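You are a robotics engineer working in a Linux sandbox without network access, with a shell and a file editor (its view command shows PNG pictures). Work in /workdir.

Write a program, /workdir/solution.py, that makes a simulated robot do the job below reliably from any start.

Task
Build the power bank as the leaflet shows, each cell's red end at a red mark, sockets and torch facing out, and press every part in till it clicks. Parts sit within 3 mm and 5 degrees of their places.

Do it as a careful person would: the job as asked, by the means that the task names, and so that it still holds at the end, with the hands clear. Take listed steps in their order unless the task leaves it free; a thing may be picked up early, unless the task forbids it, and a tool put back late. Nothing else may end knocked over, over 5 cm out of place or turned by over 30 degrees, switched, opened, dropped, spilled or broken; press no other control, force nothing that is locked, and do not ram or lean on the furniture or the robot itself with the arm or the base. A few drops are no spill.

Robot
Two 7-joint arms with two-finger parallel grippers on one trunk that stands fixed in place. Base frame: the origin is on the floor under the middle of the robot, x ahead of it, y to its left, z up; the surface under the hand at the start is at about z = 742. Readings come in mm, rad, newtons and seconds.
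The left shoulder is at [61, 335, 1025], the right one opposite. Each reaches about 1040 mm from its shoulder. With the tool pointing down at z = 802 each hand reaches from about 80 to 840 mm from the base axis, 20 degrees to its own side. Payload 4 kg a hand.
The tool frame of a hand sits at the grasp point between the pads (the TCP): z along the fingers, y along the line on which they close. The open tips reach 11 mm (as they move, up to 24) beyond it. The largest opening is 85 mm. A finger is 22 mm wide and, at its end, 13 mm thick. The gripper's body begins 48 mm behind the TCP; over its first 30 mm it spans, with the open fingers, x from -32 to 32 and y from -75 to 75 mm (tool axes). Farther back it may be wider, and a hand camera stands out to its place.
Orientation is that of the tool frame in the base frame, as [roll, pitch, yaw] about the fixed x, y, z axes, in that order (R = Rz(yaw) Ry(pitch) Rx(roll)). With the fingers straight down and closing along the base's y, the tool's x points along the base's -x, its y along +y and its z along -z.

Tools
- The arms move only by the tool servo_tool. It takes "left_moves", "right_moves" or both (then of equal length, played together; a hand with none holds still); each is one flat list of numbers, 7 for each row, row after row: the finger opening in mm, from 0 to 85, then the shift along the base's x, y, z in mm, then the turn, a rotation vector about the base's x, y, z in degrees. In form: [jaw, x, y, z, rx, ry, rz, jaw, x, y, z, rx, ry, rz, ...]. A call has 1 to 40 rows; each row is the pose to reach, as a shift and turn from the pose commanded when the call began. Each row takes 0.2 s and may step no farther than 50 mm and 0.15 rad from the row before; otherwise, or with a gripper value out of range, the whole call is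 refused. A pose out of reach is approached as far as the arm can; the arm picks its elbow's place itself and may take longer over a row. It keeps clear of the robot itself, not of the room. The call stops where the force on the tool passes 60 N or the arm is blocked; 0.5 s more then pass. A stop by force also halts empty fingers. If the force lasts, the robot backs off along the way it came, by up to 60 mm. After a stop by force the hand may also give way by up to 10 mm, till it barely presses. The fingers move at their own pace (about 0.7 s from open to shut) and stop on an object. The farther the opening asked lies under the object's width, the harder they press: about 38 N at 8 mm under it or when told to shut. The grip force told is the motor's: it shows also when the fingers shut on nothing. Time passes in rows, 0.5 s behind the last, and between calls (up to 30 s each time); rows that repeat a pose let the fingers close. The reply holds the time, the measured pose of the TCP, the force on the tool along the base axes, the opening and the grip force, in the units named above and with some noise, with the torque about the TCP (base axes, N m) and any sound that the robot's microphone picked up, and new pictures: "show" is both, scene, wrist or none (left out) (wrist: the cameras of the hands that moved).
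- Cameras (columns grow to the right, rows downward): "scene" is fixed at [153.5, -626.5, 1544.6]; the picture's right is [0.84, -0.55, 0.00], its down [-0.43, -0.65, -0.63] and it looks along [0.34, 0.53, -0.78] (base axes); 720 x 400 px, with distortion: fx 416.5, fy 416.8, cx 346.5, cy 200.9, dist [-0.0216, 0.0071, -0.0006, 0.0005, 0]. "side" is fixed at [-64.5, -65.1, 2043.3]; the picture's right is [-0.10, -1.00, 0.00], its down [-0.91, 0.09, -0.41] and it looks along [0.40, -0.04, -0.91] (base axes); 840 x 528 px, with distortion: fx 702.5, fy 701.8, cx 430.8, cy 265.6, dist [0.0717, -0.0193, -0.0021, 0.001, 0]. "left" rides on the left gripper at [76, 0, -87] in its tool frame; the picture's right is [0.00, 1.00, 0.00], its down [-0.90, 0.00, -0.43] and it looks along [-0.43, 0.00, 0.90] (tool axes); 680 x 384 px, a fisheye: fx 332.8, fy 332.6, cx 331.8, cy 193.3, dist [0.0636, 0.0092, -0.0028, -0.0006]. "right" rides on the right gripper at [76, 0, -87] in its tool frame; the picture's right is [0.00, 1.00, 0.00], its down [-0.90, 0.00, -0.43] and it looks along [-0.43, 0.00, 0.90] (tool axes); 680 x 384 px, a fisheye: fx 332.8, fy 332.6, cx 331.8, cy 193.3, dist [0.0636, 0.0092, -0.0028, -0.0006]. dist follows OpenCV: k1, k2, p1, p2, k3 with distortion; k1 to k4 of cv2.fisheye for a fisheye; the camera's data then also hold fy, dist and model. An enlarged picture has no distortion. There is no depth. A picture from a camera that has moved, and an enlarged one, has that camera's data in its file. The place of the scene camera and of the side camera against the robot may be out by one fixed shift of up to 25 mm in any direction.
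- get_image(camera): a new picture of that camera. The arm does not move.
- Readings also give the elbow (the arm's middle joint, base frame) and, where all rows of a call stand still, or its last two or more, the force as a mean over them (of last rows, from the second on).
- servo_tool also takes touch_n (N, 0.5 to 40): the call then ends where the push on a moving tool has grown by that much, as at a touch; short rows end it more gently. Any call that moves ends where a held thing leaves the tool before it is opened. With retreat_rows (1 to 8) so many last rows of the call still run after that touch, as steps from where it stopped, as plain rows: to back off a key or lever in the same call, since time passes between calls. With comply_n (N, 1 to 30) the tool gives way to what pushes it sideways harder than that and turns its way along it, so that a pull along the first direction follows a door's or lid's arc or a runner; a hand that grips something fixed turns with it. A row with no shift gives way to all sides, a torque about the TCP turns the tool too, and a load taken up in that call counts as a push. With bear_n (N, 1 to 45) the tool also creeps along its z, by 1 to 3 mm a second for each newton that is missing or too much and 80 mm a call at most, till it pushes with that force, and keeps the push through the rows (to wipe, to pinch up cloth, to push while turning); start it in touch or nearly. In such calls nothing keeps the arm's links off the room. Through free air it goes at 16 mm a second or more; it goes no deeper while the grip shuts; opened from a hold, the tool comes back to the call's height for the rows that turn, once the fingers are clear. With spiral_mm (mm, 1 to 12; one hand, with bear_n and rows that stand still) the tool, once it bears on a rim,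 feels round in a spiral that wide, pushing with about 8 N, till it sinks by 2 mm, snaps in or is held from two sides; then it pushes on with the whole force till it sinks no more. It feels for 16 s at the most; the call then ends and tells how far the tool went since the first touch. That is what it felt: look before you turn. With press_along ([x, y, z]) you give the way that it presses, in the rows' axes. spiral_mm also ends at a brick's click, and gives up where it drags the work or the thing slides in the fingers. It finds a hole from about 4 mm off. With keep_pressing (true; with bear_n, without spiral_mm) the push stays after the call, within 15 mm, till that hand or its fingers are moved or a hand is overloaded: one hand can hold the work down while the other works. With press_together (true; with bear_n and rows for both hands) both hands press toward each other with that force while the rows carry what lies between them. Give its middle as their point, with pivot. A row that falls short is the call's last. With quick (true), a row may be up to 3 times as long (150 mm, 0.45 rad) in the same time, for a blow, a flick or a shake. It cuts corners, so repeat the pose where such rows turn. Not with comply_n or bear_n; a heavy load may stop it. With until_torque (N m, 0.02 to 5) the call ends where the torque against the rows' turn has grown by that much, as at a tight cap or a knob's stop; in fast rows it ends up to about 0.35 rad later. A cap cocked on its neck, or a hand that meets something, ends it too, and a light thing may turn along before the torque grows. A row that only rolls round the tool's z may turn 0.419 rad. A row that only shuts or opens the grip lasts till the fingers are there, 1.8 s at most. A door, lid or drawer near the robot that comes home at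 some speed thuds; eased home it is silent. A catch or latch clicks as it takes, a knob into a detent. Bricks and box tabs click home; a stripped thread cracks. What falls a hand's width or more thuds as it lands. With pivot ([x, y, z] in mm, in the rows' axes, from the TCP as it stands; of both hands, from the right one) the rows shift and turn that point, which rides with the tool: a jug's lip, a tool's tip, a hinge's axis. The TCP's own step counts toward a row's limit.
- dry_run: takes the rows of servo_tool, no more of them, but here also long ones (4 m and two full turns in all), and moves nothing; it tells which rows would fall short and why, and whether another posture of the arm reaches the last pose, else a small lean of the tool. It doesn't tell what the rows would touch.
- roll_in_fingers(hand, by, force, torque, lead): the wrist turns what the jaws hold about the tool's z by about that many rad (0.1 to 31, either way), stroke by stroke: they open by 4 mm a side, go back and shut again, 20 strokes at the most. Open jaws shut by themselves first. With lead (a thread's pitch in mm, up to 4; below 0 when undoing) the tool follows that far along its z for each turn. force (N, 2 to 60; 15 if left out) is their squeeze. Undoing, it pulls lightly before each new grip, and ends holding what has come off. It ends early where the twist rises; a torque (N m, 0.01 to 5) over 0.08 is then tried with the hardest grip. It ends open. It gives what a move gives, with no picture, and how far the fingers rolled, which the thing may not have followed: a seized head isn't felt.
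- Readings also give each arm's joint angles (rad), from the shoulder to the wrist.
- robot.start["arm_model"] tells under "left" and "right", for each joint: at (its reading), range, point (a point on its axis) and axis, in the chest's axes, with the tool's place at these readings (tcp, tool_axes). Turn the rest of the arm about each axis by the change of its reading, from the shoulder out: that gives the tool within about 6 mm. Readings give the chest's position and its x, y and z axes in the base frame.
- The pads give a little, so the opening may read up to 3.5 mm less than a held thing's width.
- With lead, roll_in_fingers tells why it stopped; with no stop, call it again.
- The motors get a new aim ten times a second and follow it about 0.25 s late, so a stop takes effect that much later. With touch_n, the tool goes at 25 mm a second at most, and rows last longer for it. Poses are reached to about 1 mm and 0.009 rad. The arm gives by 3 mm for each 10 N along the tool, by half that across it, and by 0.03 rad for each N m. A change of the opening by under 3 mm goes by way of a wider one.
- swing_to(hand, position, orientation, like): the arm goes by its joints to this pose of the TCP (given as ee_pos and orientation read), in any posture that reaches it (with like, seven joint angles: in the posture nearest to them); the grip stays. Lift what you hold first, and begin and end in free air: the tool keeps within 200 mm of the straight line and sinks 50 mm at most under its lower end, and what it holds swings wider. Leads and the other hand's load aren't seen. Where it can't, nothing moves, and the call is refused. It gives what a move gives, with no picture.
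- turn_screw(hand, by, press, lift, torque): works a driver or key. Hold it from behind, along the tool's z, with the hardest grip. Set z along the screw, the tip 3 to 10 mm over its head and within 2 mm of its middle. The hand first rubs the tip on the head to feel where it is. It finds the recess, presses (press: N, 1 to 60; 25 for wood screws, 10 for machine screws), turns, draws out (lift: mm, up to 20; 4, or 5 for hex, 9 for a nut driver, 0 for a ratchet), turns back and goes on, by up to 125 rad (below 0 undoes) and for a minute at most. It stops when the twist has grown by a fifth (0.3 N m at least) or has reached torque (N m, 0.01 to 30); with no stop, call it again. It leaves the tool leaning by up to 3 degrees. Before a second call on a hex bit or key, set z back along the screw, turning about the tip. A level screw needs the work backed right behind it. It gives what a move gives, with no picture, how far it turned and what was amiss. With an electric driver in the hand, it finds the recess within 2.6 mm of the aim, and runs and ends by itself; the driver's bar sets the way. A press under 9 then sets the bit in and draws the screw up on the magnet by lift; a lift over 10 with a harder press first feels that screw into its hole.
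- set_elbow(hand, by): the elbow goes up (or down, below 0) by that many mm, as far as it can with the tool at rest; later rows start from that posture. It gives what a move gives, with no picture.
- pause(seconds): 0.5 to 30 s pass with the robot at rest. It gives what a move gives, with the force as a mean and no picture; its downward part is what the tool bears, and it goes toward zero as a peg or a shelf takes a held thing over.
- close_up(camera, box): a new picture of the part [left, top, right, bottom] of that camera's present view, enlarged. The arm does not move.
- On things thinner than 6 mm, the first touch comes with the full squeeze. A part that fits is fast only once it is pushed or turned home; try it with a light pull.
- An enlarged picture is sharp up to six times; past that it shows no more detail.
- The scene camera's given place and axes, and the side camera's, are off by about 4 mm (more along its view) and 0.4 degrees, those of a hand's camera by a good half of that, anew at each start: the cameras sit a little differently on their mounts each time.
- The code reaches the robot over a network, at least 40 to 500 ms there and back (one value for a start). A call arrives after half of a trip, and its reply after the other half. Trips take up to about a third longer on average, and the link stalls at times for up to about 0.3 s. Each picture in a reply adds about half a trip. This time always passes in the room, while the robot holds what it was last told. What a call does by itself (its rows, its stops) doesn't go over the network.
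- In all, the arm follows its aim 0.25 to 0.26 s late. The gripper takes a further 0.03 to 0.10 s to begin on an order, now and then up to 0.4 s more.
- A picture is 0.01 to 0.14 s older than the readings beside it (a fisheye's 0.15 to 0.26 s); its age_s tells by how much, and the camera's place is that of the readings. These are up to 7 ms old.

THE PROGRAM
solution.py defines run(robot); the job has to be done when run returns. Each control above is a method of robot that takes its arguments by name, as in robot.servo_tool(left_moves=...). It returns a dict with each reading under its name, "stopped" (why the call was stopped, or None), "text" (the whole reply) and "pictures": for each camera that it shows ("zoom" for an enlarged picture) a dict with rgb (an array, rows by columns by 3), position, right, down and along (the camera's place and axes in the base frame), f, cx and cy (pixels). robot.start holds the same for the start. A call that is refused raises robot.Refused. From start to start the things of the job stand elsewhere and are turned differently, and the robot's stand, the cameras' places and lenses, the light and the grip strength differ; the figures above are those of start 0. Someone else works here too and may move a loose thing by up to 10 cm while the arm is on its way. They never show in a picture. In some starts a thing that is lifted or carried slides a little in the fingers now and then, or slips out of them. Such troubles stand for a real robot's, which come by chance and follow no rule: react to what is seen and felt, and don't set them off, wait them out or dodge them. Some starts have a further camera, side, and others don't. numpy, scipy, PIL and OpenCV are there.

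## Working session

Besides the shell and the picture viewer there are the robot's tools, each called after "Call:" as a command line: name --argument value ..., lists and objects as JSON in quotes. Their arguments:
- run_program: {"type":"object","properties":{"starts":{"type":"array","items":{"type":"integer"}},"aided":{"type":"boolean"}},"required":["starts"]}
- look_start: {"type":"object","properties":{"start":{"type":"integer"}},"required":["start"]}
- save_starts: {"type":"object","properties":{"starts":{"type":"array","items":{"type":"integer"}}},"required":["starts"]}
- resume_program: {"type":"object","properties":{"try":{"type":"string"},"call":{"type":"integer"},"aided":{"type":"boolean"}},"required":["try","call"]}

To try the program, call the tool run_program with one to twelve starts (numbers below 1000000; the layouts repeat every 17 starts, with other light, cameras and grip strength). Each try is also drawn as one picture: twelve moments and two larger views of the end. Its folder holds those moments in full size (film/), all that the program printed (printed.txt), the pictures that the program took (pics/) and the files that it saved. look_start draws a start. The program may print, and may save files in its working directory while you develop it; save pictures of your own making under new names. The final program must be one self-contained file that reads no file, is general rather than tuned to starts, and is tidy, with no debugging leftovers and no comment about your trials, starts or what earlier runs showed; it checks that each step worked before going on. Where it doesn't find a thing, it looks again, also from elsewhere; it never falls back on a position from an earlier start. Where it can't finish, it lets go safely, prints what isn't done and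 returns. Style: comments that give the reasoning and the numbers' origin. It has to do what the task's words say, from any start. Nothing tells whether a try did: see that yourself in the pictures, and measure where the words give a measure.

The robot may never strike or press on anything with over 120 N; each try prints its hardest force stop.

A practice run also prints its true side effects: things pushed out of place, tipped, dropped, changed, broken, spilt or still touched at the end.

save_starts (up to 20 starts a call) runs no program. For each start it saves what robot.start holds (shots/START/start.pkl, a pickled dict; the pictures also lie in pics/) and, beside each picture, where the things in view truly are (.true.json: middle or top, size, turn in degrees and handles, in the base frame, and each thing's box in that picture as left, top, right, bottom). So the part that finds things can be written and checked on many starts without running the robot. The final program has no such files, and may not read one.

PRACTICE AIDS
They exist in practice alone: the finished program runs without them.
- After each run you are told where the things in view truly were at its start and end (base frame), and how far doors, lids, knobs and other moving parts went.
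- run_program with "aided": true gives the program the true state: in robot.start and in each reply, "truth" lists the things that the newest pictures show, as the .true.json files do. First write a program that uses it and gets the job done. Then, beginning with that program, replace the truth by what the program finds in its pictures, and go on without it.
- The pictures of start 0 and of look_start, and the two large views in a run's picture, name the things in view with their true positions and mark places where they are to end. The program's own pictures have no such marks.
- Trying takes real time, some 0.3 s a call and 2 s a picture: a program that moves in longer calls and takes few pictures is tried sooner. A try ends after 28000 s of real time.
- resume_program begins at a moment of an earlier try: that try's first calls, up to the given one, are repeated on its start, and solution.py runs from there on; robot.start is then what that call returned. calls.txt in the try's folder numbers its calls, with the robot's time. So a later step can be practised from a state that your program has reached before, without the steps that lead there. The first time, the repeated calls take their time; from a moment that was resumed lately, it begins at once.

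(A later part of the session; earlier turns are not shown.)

```bash
cd /workdir && ls -la . src dev && wc -l src/* && cat dev/build.sh && cat dev/exp_slip.py
```

```text
.:
total 116
drwxr-xr-x 11 agent agent  4096 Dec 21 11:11 .
drwxr-xr-x 22 root  root   4096 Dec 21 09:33 ..
drwxr-xr-x  2 agent agent  4096 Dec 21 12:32 __pycache__
drwxr-xr-x  2 agent agent  4096 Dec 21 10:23 data
drwxr-xr-x  3 agent agent  4096 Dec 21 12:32 dev
drwxr-xr-x  2 agent agent  4096 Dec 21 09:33 pics
drwxr-xr-x 46 agent agent  4096 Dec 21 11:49 runs
drwxr-xr-x 19 agent agent  4096 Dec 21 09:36 shots
-rw-r--r--  1 agent agent 71753 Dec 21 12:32 solution.py
drwxr-xr-x  2 agent agent  4096 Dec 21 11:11 src
drwxr-xr-x  3 agent agent  4096 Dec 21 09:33 start0
drwxr-xr-x  2 agent agent  4096 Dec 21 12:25 tmp

dev:
total 144
drwxr-xr-x  3 agent agent 4096 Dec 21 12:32 .
drwxr-xr-x 11 agent agent 4096 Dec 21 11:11 ..
-rw-r--r--  1 agent agent 2473 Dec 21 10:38 ba.py
-rwxr-xr-x  1 agent agent  185 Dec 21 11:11 build.sh
-rw-r--r--  1 agent agent 2215 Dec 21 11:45 cellfit.py
-rw-r--r--  1 agent agent 1157 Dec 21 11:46 cellfit2.py
-rw-r--r--  1 agent agent 4850 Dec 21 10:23 collect.py
-rw-r--r--  1 agent agent 1613 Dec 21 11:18 colours.py
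-rw-r--r--  1 agent agent  661 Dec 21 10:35 data.py
-rw-r--r--  1 agent agent 1249 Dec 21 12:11 depth.py
-rw-r--r--  1 agent agent 4438 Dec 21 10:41 dims.py
-rw-r--r--  1 agent agent 2884 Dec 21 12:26 eval2.py
-rw-r--r--  1 agent agent 1941 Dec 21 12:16 evalfit.py
-rw-r--r--  1 agent agent 3297 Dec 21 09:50 exp2.py
-rw-r--r--  1 agent agent 1270 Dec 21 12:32 exp_slip.py
-rw-r--r--  1 agent agent 1579 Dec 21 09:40 explib.py
-rw-r--r--  1 agent agent 1613 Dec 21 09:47 geo.py
-rw-r--r--  1 agent agent 4456 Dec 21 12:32 hooks.py
-rw-r--r--  1 agent agent  995 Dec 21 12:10 inhand.py
-rw-r--r--  1 agent agent 1503 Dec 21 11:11 lib.py
-rw-r--r--  1 agent agent  942 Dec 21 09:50 main2.py
-rw-r--r--  1 agent agent 2050 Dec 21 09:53 main3.py
-rw-r--r--  1 agent agent 1851 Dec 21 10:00 main4.py
-rw-r--r--  1 agent agent 2525 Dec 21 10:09 main5.py
-rw-r--r--  1 agent agent 1462 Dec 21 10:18 main6.py
-rw-r--r--  1 agent agent  509 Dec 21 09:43 mont.py
drwxr-xr-x  3 agent agent 4096 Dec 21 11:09 old
-rw-r--r--  1 agent agent 1017 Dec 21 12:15 presses.py
-rw-r--r--  1 agent agent  751 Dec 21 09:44 rec.py
-rw-r--r--  1 agent agent 1478 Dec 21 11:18 show.py
-rw-r--r--  1 agent agent  859 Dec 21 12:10 slips.py
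-rw-r--r--  1 agent agent  265 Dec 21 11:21 sub.py
-rw-r--r--  1 agent agent  906 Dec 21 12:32 tplan.py

src:
total 84
drwxr-xr-x  2 agent agent  4096 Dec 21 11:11 .
drwxr-xr-x 11 agent agent  4096 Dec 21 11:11 ..
-rw-r--r--  1 agent agent  1149 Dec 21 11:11 10_geo.py
-rw-r--r--  1 agent agent  7858 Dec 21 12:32 20_shapes.py
-rw-r--r--  1 agent agent 10799 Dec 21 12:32 30_picture.py
-rw-r--r--  1 agent agent  3741 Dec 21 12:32 40_search.py
-rw-r--r--  1 agent agent 11737 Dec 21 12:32 50_arm.py
-rw-r--r--  1 agent agent  9325 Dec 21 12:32 60_table.py
-rw-r--r--  1 agent agent 21418 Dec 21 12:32 70_job.py
   51 src/10_geo.py
  158 src/20_shapes.py
  199 src/30_picture.py
   73 src/40_search.py
  230 src/50_arm.py
  192 src/60_table.py
  441 src/70_job.py
 1344 total
#!/bin/sh
cd /workdir; if [ "$1" = final ]; then cat src/*.py > solution.py; else cat src/*.py dev/hooks.py $1 > solution.py; fi; python3 -m py_compile solution.py && wc -l solution.py


def _run(robot):
    job = Job(robot); job.prepare(); table = job.table; rng = np.random.default_rng(1); n = 0
    for kind in ['board', 'socket block', 'torch', 'display', 'button'] * 4 + ['white deck', 'cell']:
        if not table.of_kind(kind): continue
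        _log('=====', kind, '(', n); n += 1
        try:
            job.pick(kind, (0, 0, 20))
            o = job.origin.pose
            spots = [table.free_spot(bounds(SHAPES[kind])[1][0] + 25, (rng.uniform(330, 560), rng.uniform(-330, 60))) for _ in range(6)]
            spot = min(spots, key=lambda s: abs(norm(s[:2] - o[:2, 3]) - 200))
            T = min((flat(*spot, yaw_of(o) + a) for a in (-70, -40, 40, 70)), key=lambda T: job.arm.strain(T @ inverse(job.arm.load[1])))
            job.travel(raised(T @ inverse(job.arm.load[1]), 40)); job.check_load()
            job.arm.settle(job.arm.aim, 0.3)
            job.put_down(T)
        except Trouble as t:
            print(kind, t)
            try: job.recover(kind)
            except Trouble as t: print('rec', t)
            print('  found' if table.of_kind(kind) else '  LOST', [(t['tilt'], t['centre']) for t in _S.get('truth', []) if kind.split()[0] in t['name'] and (kind == 'white deck' or 'deck' not in t['name'])][:1])
    job.arm.park()
```

```bash
cd /workdir && cat src/70_job*
```

```text
# ---------------------------------------------------------------- handling
# at:     x of the spot where it is gripped and pressed; the board's is its coil.
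# half:   half the size of what is gripped, along x and y.
# tips:   how high the fingertips come on its side. They pass a cell's equator
#         and stay above the white deck's 3 mm brackets.
# top:    height of the spot on which shut fingers press it home.
# turn:   0 if the fingers close along the part's y, 90 if along its x.
# forces: tried one after the other till it clicks, in N.
Handling = collections.namedtuple('Handling', 'at half tips top turn forces')
HANDLING = {
    'cell': Handling(0, (32.5, 9.15), 5, 18.3, 0, (9, 15, 22)),
    'grey deck': Handling(0, (74, 25.5), 8, 27, 0, (9, 15, 22)),
    'white deck': Handling(0, (73.5, 25.4), 4, 14, 0, (9, 15, 22)),
    'board': Handling(-16, (7.8, 7.8), 3.5, 11, 0, (7, 11, 16)),
    'socket block': Handling(0, (8.9, 14.9), 4.5, 11, 90, (4, 7, 11)),
    'torch': Handling(0, (8, 11.9), 4.5, 12, 90, (4, 7, 11)),
    'display': Handling(0, (15.9, 10.4), 3, 10, 0, (4, 7, 11)),
    'top shell': Handling(-10, (74, 25.5), 5, 16, 0, (9, 15, 22)),
    'button': Handling(0, (7.25, 7.25), 2.5, 8, 0, (11, 16, 22)),
}
DECKS = ('grey deck', 'white deck', 'top shell')

# How a part is gripped. turn: of the closing line, from the part's y. shift: along
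# the pads. gap: to each open finger. lean: about the closing line. roll: about a
# cell's axis. skew: a turn of the open hand, which the part follows as it closes.
# interim: it only gets the part out of a tight spot; it is put down and gripped anew.
Grasp = collections.namedtuple('Grasp', 'effort turn shift gap lean roll skew interim')


@functools.cache
def grasps_of(kind):
    """All ways to grip a part, the plainest first."""
    how, grasps = HANDLING[kind], []
    for turn in range(0, 360, 30 if kind == 'button' else 180 if kind in DECKS else 90):
        length = how.half[1 if turn % 180 else 0]
        shifts = np.linspace(-1, 1, 7 if length > 30 else 5) * min(0.75 * length, 36)
        rolls = (0, -8, 8, -15, 15) if kind == 'cell' and not turn % 180 else (0,)
        skews = (0, -15, 15, -30, 30) if kind in ('board', 'socket block', 'torch', 'display') else (0,)
        for shift, gap, lean, roll, skew in itertools.product(
                shifts, (6, 3), (0, -5, 5, -10, 10, -16, 16, -25, 25, -35, 35), rolls, skews):
            interim = (turn % 180 != how.turn and kind != 'button') or abs(lean) > 16 or abs(shift) > 0.5 * length
            effort = (6 * abs(shift) / length + 0.4 * (6 - gap) + 0.3 * np.hypot(lean, roll)
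                      + 0.6 * abs(skew) + 15 * interim)
            grasps.append(Grasp(effort, turn, shift, gap, lean, roll, skew, interim))
    return sorted(grasps)


def width_of(kind, turn):
    """The part's extent along a closing line."""
    across = abs(np.sin(np.radians(turn))), abs(np.cos(np.radians(turn)))
    return 2 * (HANDLING[kind].half[0] if kind == 'button' else np.dot(across, HANDLING[kind].half))


def opening_for(kind, grasp):
    return min(width_of(kind, grasp.turn + grasp.skew) + 2 * grasp.gap, 85)


def holding(kind, grasp):
    """The tool's pose in the part's frame."""
    how = HANDLING[kind]
    tips = how.tips + 9 * abs(np.sin(np.radians(grasp.lean)))  # a leaning pad dips a corner
    hold = flat(how.at, 0, tips, grasp.turn + grasp.skew) @ DOWN @ pose((grasp.shift, 0, 0), (0, grasp.lean, 0))
    axis = (0, 0, how.top / 2)
    return pose(axis, (grasp.roll, 0, 0)) @ inverse(pose(axis)) @ backed(hold, fingertip(width_of(kind, grasp.turn)))


def overlap(tool, opening, points):
    """How deep the points reach into the room that the hand needs on its way
    in, with 2 mm to spare: for pads, three links, body and camera."""
    x, y, z = apply(inverse(tool), points).T
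    tip, jaw = fingertip(opening - 8), opening / 2
    return 2 + max(np.minimum(np.minimum(long - abs(x - middle), wide - abs(y)), end - z).max(initial=-2)
                   for middle, long, wide, end in ((0, 11, jaw + 13, tip), (0, 15, jaw + 19, tip - 14),
                                                   (0, 20, jaw + 27, tip - 34), (0, 20, 70, -36),
                                                   (0, 32, 75, -48), (67, 35, 25, -72)))


class Job:
    def __init__(self, robot):
        self.robot = robot
        self.arms = [Arm(robot, 'right'), Arm(robot, 'left')]
        self.arm = self.arms[0]  # the one at work; the other waits
        self.table = Table()
        self.origin = None  # where the part in the hand lay
        self.unheard = 0  # parts that sit right although no click was heard

    @property
    def clicks_due(self):
        """How many clicks the parts that are in still owe."""
        return len(self.table.built) - self.unheard - sum(arm.clicks for arm in self.arms)

    def use(self, arm):
        if arm is not self.arm:
            self.arm.park()
            self.arm = arm
        return arm

    def travel(self, goal):
        """Goes to the goal over everything. The empty hand keeps 35 mm of
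        room; a load only 9 mm, as it should not fall far if it is lost."""
        arm, table = self.arm, self.table
        lowest = np.array([(x, y * (arm.jaw / 2 + 13), 24) for x in (-11, 11) for y in (-1, 1)])
        if arm.load:
            ends = corners(SHAPES[arm.load[0]])
            lowest = np.vstack([lowest, apply(arm.load[1], np.vstack([ends, ends * (0, 1, 1)]))])

        def too_low(T):
            points = apply(T, lowest)
            floor = table.level + 28 if table.base is None else table.skyline(points)
            return max(0, (floor + (9 if arm.load else 35) - points[:, 2]).max())

        start, end = (raised(T, too_low(T)) for T in (arm.aim, goal))
        goals = [start] * int(too_low(arm.aim) > 3) + [end] * int(too_low(goal) > 3) + [goal]
        arm.go(*goals, intrusion=table.intrusion, too_low=too_low)
        arm.tidy()

    # ------------------------------------------------------------ looking

    def overviews(self, arm, x=450):
        """Moves the arm along its half of the table, from the middle outward.
        From 240 mm up the camera sees the table's whole depth."""
        self.use(arm)
        for y in -arm.sign * np.array([40, 170, 300, 430]):
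            y = min(y, self.table.left + 80)  # the wall is 300 mm beyond the mat
            self.travel(flat(x, y, self.table.level + 240, 90 * arm.sign) @ DOWN)
            yield

    def find_stack(self, height=1):
        """Searches the table for the power bank."""
        arms = [self.arm] if self.arm.load else self.arms
        for x, arm in itertools.product((450, 400, 520), arms):
            for _ in self.overviews(arm, x):
                if self.table.spot_stack(arm, height):
                    return
        raise Trouble('the bottom shell is not to be seen')

    def find(self, kind):
        """Searches the table till a part of that kind is known."""
        side = self.arms if self.arm is self.arms[0] else self.arms[::-1]
        for x, arm in itertools.product((450, 400, 520), side):
            for _ in self.overviews(arm, x):
                self.table.scan(arm, [kind])
                if self.table.of_kind(kind):
                    return
        raise Trouble(f'no {kind} is to be seen')

    def feel_level(self):
        """Measures the table's height by a light touch on the bottom shell's cross wall."""
        arm, table = self.arm, self.table
        touch = min((table.base @ flat(0, 0, CROSS_WALL + fingertip(0), turn) @ DOWN for turn in (90, 270)), key=arm.strain)
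        arm.jaw = 0
        self.travel(raised(touch, 25))
        if not arm.feel(raised(touch, -15), force=2, pace=1.2):
            raise Trouble('the bottom shell was not felt')
        table.level += arm.tool[2, 3] - touch[2, 3]
        table.base[2, 3] = table.level
        arm.go(raised(arm.aim, 40))
        arm.jaw = 85

    def calibrate(self, arm):
        """A hand camera sits a few mm off its stated place. Close-ups of the
        bottom shell from all round and from two heights tell by how much."""
        table, views = self.table, []
        self.use(arm)
        centre = apply(table.base, (0, 0, 8))
        bearing = np.degrees(np.arctan2(*(centre - arm.shoulder)[1::-1]))
        for height, roll in ((250, 90), (190, 60), (190, 140), (190, 220), (190, 300), (250, 270)):
            view = flat(*centre, bearing + roll) @ DOWN @ pose((0.22 * height - 76, 0, 87 - height))
            self.travel(arm.eased(view, centre))
            picture = arm.look(apply(table.base, corners(table.stack)), margin=14)
            if fit(table.stack, table.base, [picture], (6, 6, 4, 0.3, 0.3, 3), (7, 4, 2, 1.2))[1] < MATCH:
                raise Trouble('the bottom shell is not where it was')
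            views.append((arm.tool, picture))
        mount = arm.mount
        table.base, match = arm.calibrate(table.stack, table.base, views)
        if match < MATCH:
            arm.mount = mount
            raise Trouble('the views of the bottom shell disagree')

    def prepare(self):
        """Calibrates both hands and takes stock of the table."""
        for arm in self.arms:
            arm.wake()
        kinds = sorted(HANDLING, key=lambda kind: -np.prod(bounds(SHAPES[kind])[1][:2]))
        for arm in self.arms:
            for attempt in range(4):
                try:
                    if attempt or arm is self.arms[0]:
                        self.find_stack(height=4)
                        self.feel_level()
                    self.calibrate(arm)
                    break
                except Trouble as trouble:
                    print('Again:', trouble)
            else:
                raise Trouble(f'the {arm.side} camera could not be calibrated')
            for _ in self.overviews(arm):
                self.table.scan(arm, kinds)

    # ------------------------------------------------------------ picking

    def plan(self, things, arms, seat):
        """The plainest grasp that has room for the hand and is comfortable for an arm,
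        both where the part lies and at its seat. Gives thing, arm and grasp."""
        table, least, best = self.table, np.inf, None
        for thing in things:
            kind, points = thing.kind, table.obstacles(but=thing)
            points = points[norm(points - thing.pose[:3, 3], axis=1) < 70 + 1.5 * points[:, 2] - 1.5 * table.level]
            for grasp in grasps_of(kind):
                if grasp.effort >= least:
                    break
                pick = thing.pose @ holding(kind, grasp)
                place = table.base @ pose(seat) @ holding(kind, grasp._replace(roll=0, skew=0))
                cost = grasp.effort + 0.2 * table.intrusion(pick)
                cost += sum(5 + 3 * (grasp.turn == turn) + 3 * (abs(grasp.shift) == abs(shift))
                            for turn, shift in thing.failed if (grasp.turn - turn) % 180 == 0)
                depth = overlap(pick, opening_for(kind, grasp), points) if cost < least else 0
                cost += 2 * depth + 15 * max(0, depth - 1.5)
                for arm in arms if cost < least else ():
                    strain = arm.strain(pick) + 0.2 * arm.strain(backed(pick, 70)) + 2 * (arm is not self.arm)
                    strain += 0 if grasp.interim or kind == 'button' else arm.strain(place)
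                    if cost + strain < least:
                        least, best = cost + strain, (thing, arm, grasp)
        return best

    def pick(self, kind, seat):
        """Takes up a part of that kind. Gives the grasp."""
        table = self.table
        if not table.of_kind(kind):
            self.find(kind)
        thing, arm, grasp = self.plan(table.of_kind(kind), self.arms, seat)
        self.use(arm)

        # The first look is from right above, and takes in the neighbours too.
        arm.jaw = max(opening_for(kind, grasp), 60)
        view = thing.pose @ holding(kind, grasp._replace(lean=0, roll=0))
        view = min((backed(view, 90) @ pose((-back, 0, 0)) for back in (50, 25, 0)), key=arm.strain)
        self.travel(arm.eased(view, thing.pose[:3, 3]))
        first = arm.look(thing.surface, margin=25)
        for other in [other for other in table.loose if other.near(thing)]:
            if not table.measure(other, [first]) and other is thing:
                table.loose.remove(thing)
                raise Trouble(f'the {kind} is not where it was')
        thing, arm, grasp = self.plan([thing], [arm], seat)
        thing.failed.append((grasp.turn, grasp.shift))
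        hold, width = holding(kind, grasp), width_of(kind, grasp.turn)
        arm.jaw = opening_for(kind, grasp)
        self.travel(backed(thing.pose @ hold, 75))
        if arm.feel(backed(thing.pose @ hold, 28), force=5, pace=5):
            raise Trouble(f'the hand met something above the {kind}')
        arm.settle(arm.aim, within=1.2)
        if not table.measure(thing, [arm.look(thing.surface), first]):
            table.loose.remove(thing)
            raise Trouble(f'the {kind} is not where it was')

        goal = thing.pose @ hold
        arm.settle(backed(goal, 28), within=1)
        arm.feel(goal, force=4, pace=3)
        if apply(inverse(goal), arm.tool[:3, 3])[2] < -2.5:
            raise Trouble(f'the fingers met something beside the {kind}')
        arm.grip(0)
        table.loose.remove(thing)
        if not -3 < arm.read('opening') - width < 1.5:
            arm.grip(opening_for(kind, grasp))
            raise Trouble(f'the fingers did not close on the {kind}')

        # The pads centre and square the part; the rest is as it lay.
        shift = apply(inverse(arm.tool), thing.pose[:3, 3]) - inverse(hold)[:3, 3]
        load = upright(kind, pose(shift * (1, 0, 1)) @ inverse(holding(kind, grasp._replace(skew=0))), (0, 0, -1))
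        arm.load, arm.width, self.origin = (kind, load), float(arm.read('opening')), thing
        arm.go(backed(arm.aim, 12 + 2 * abs(grasp.lean)))
        return grasp

    def put_down(self, T):
        """Lays the load down at that pose and lets go."""
        arm = self.arm
        kind, load = arm.load
        goal = T @ inverse(load)
        self.travel(raised(goal, 20))
        arm.feel(raised(goal, -6), force=3, pace=2)
        self.table.loose.append(Thing(kind, upright(kind, arm.tool @ load)))
        self.let_go()

    def let_go(self):
        arm = self.arm
        arm.load = None
        arm.grip(min(arm.width + 7, 85))
        arm.go(backed(arm.aim, 25))

    # ------------------------------------------------------------ placing

    def check_load(self):
        """Measures how the part lies in the fingers now."""
        arm = self.arm
        kind, load = arm.load
        solids = SHAPES[kind]
        picture = arm.look(apply(arm.tool @ load, corners(solids)))
        # The pads leave it free to slide along them and to pivot between them.
        axes = abs(load[:3, :3].T)
        spread = np.r_[axes @ (3, 0.5, 2), axes @ (0.3, 4, 1)]
        T, match = fit(solids, arm.tool @ load, [picture], spread)
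        if match < 0.15:
            raise Trouble(f'the {kind} has moved in the fingers')
        arm.load = kind, upright(kind, inverse(arm.tool) @ T, (0, 0, -1), load[:3, 0])

    def look_at_stack(self):
        """Measures the power bank's pose anew. False if it is not there."""
        table = self.table
        picture = self.arm.look(apply(table.base, corners(table.stack)))
        T, match = fit(table.stack, table.base, [picture], (6, 6, 0.3, 0.05, 0.05, 5))
        if match > MATCH:
            table.base = flat(*T[:2, 3], table.level, yaw_of(T))
        return match > MATCH

    def seated(self, seat):
        """The tool pose that puts the load on its seat."""
        kind, load = self.arm.load
        turns = range(0, 360, 30) if kind == 'button' else [0]
        return min((self.table.base @ flat(*seat, turn) @ inverse(load) for turn in turns),
                   key=lambda T: self.arm.strain(T) + 0.002 * norm(turn_of(T @ inverse(self.arm.aim))))

    def carry(self, seat):
        """Brings the load to the power bank and measures both."""
        arm, table = self.arm, self.table
        for _ in range(3):
            # Drawn back, the camera sees more of the stack; a deck must also go aside.
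            asides = (-80, 80) if arm.load[0] in DECKS else (0,)
            views = [raised(self.seated(seat) @ pose((-20, aside, 0)), 45) for aside in asides]
            view = min(views, key=lambda T: arm.strain(T) + table.intrusion(T) + 0.01 * norm((T - arm.aim)[:3, 3]))
            self.travel(arm.eased(view, view[:3, 3]))
            if self.look_at_stack():
                return self.check_load()
            if not table.spot_stack(arm):
                self.find_stack()
        raise Trouble('the power bank is not to be seen')

    def press(self, goal, forces, due):
        """Pushes toward the goal, harder each time, till the click is heard."""
        for force in forces:
            if self.clicks_due <= due:
                break
            self.arm.feel(raised(goal, -4 - force / 2), force, pace=0.8)
        return self.clicks_due <= due

    def press_home(self, kind, seat, due):
        """Presses on a part with shut fingers. Gives how far above its seat it ends."""
        arm, how = self.arm, HANDLING[kind]
        spot = self.table.base @ pose(np.add(seat, (how.at, 0, how.top + fingertip(0))))
        goal = min((spot @ flat(0, 0, 0, how.turn + turn) @ DOWN for turn in (0, 180)),
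                   key=lambda T: arm.strain(T) + 0.1 * norm(turn_of(T @ inverse(arm.aim))))
        goal = arm.eased(goal, apply(goal, (0, 0, fingertip(0))))
        arm.jaw = 0
        arm.go(raised(goal, 14 if kind == 'cell' else 8))
        arm.settle(raised(goal, 14 if kind == 'cell' else 8), within=1)
        self.press(goal, how.forces, due)
        left = arm.tool[2, 3] - goal[2, 3]
        arm.go(raised(arm.aim, 12))
        return left

    def place(self, seat):
        """Sets the load on its seat and presses it in."""
        arm, table = self.arm, self.table
        kind = arm.load[0]
        goal = self.seated(seat)
        over = 16 if kind == 'cell' else 9
        arm.go(raised(goal, 45), raised(goal, over))
        arm.settle(raised(goal, over), within=0.7)
        if kind in DECKS or kind == 'board':
            arm.feel(raised(goal, 5), force=3, pace=1.5)
            arm.settle(raised(goal, 5), within=0.5)
            if not self.press(goal, HANDLING[kind].forces, -1) and arm.tool[2, 3] > goal[2, 3] + 1.5:
                arm.go(raised(arm.aim, 20))
                raise Trouble(f'the {kind} does not go in')
        elif kind == 'cell':
            arm.feel(goal, force=3, pace=1.5)
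        else:
            arm.feel(raised(goal, 2), force=2, pace=1.2)
            arm.settle(raised(goal, 2), within=0.35)
        self.let_go()
        if self.clicks_due > -1:
            self.press_home(kind, seat, -1)

    def verify(self, kind, seat):
        """Looks whether the part sits on its seat."""
        arm, table = self.arm, self.table
        arm.jaw = 60
        view = raised(arm.aim @ pose((-20, 0, 0)), 60)
        arm.go(arm.eased(view, view[:3, 3]))
        stack = table.with_part(kind, seat)
        picture = arm.look(apply(table.base, corners(stack)))
        base, match = fit(stack, table.base, [picture], (3, 3, 0.3, 0.05, 0.05, 3))
        T, own = fit(SHAPES[kind], base @ pose(seat), [picture], (3, 3, 0.5, 0.3, 0.5, 5), around=[(table.stack, base)])
        off = inverse(base @ pose(seat)) @ upright(kind, T, ahead=base[:3, 0])
        if min(match, own) < MATCH - 0.1 or norm(off[:2, 3]) > 2 or abs(yaw_of(off)) > 3:
            raise Trouble(f'the {kind} is not on its seat')
        table.base, table.stack = flat(*base[:2, 3], table.level, yaw_of(base)), stack
        table.built.append((kind, seat))
        if self.clicks_due:
            print(f'No click heard for the {kind}')
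            self.unheard += self.clicks_due

    def recover(self, kind):
        """After trouble: empties the hand safely and looks around."""
        arm = self.arm
        if arm.load:
            self.put_down(self.origin.pose)
        arm.jaw = arm.jaw or 30
        arm.go(raised(arm.aim, 30))
        arm.jaw = 85
        self.travel(arm.eased(raised(arm.aim, self.table.level + 200 - arm.aim[2, 3]), arm.aim[:3, 3]))
        self.table.scan(arm, [kind])

    def install(self, kind, seat):
        for _ in range(8):
            try:
                grasp = self.pick(kind, seat)
                if grasp.interim:
                    spot = self.table.free_spot(bounds(SHAPES[kind])[1][0] + 25, self.origin.pose[:2, 3])
                    self.put_down(flat(*spot, yaw_of(self.origin.pose)))
                    continue
                self.carry(seat)
                self.place(seat)
                return self.verify(kind, seat)
            except Trouble as trouble:
                print('Again:', trouble)
                self.recover(kind)
        raise Trouble(f'the {kind} could not be put in')


def run(robot):
    job = Job(robot)
    try:
        job.prepare()
        for kind, seat in STEPS:
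            job.install(kind, seat)
        print('The power bank is built.')
    except Trouble as trouble:
        print(f'Not done, as {trouble}:', ', '.join(kind for kind, _ in STEPS[len(job.table.built):]))
    job.arm.park()
```

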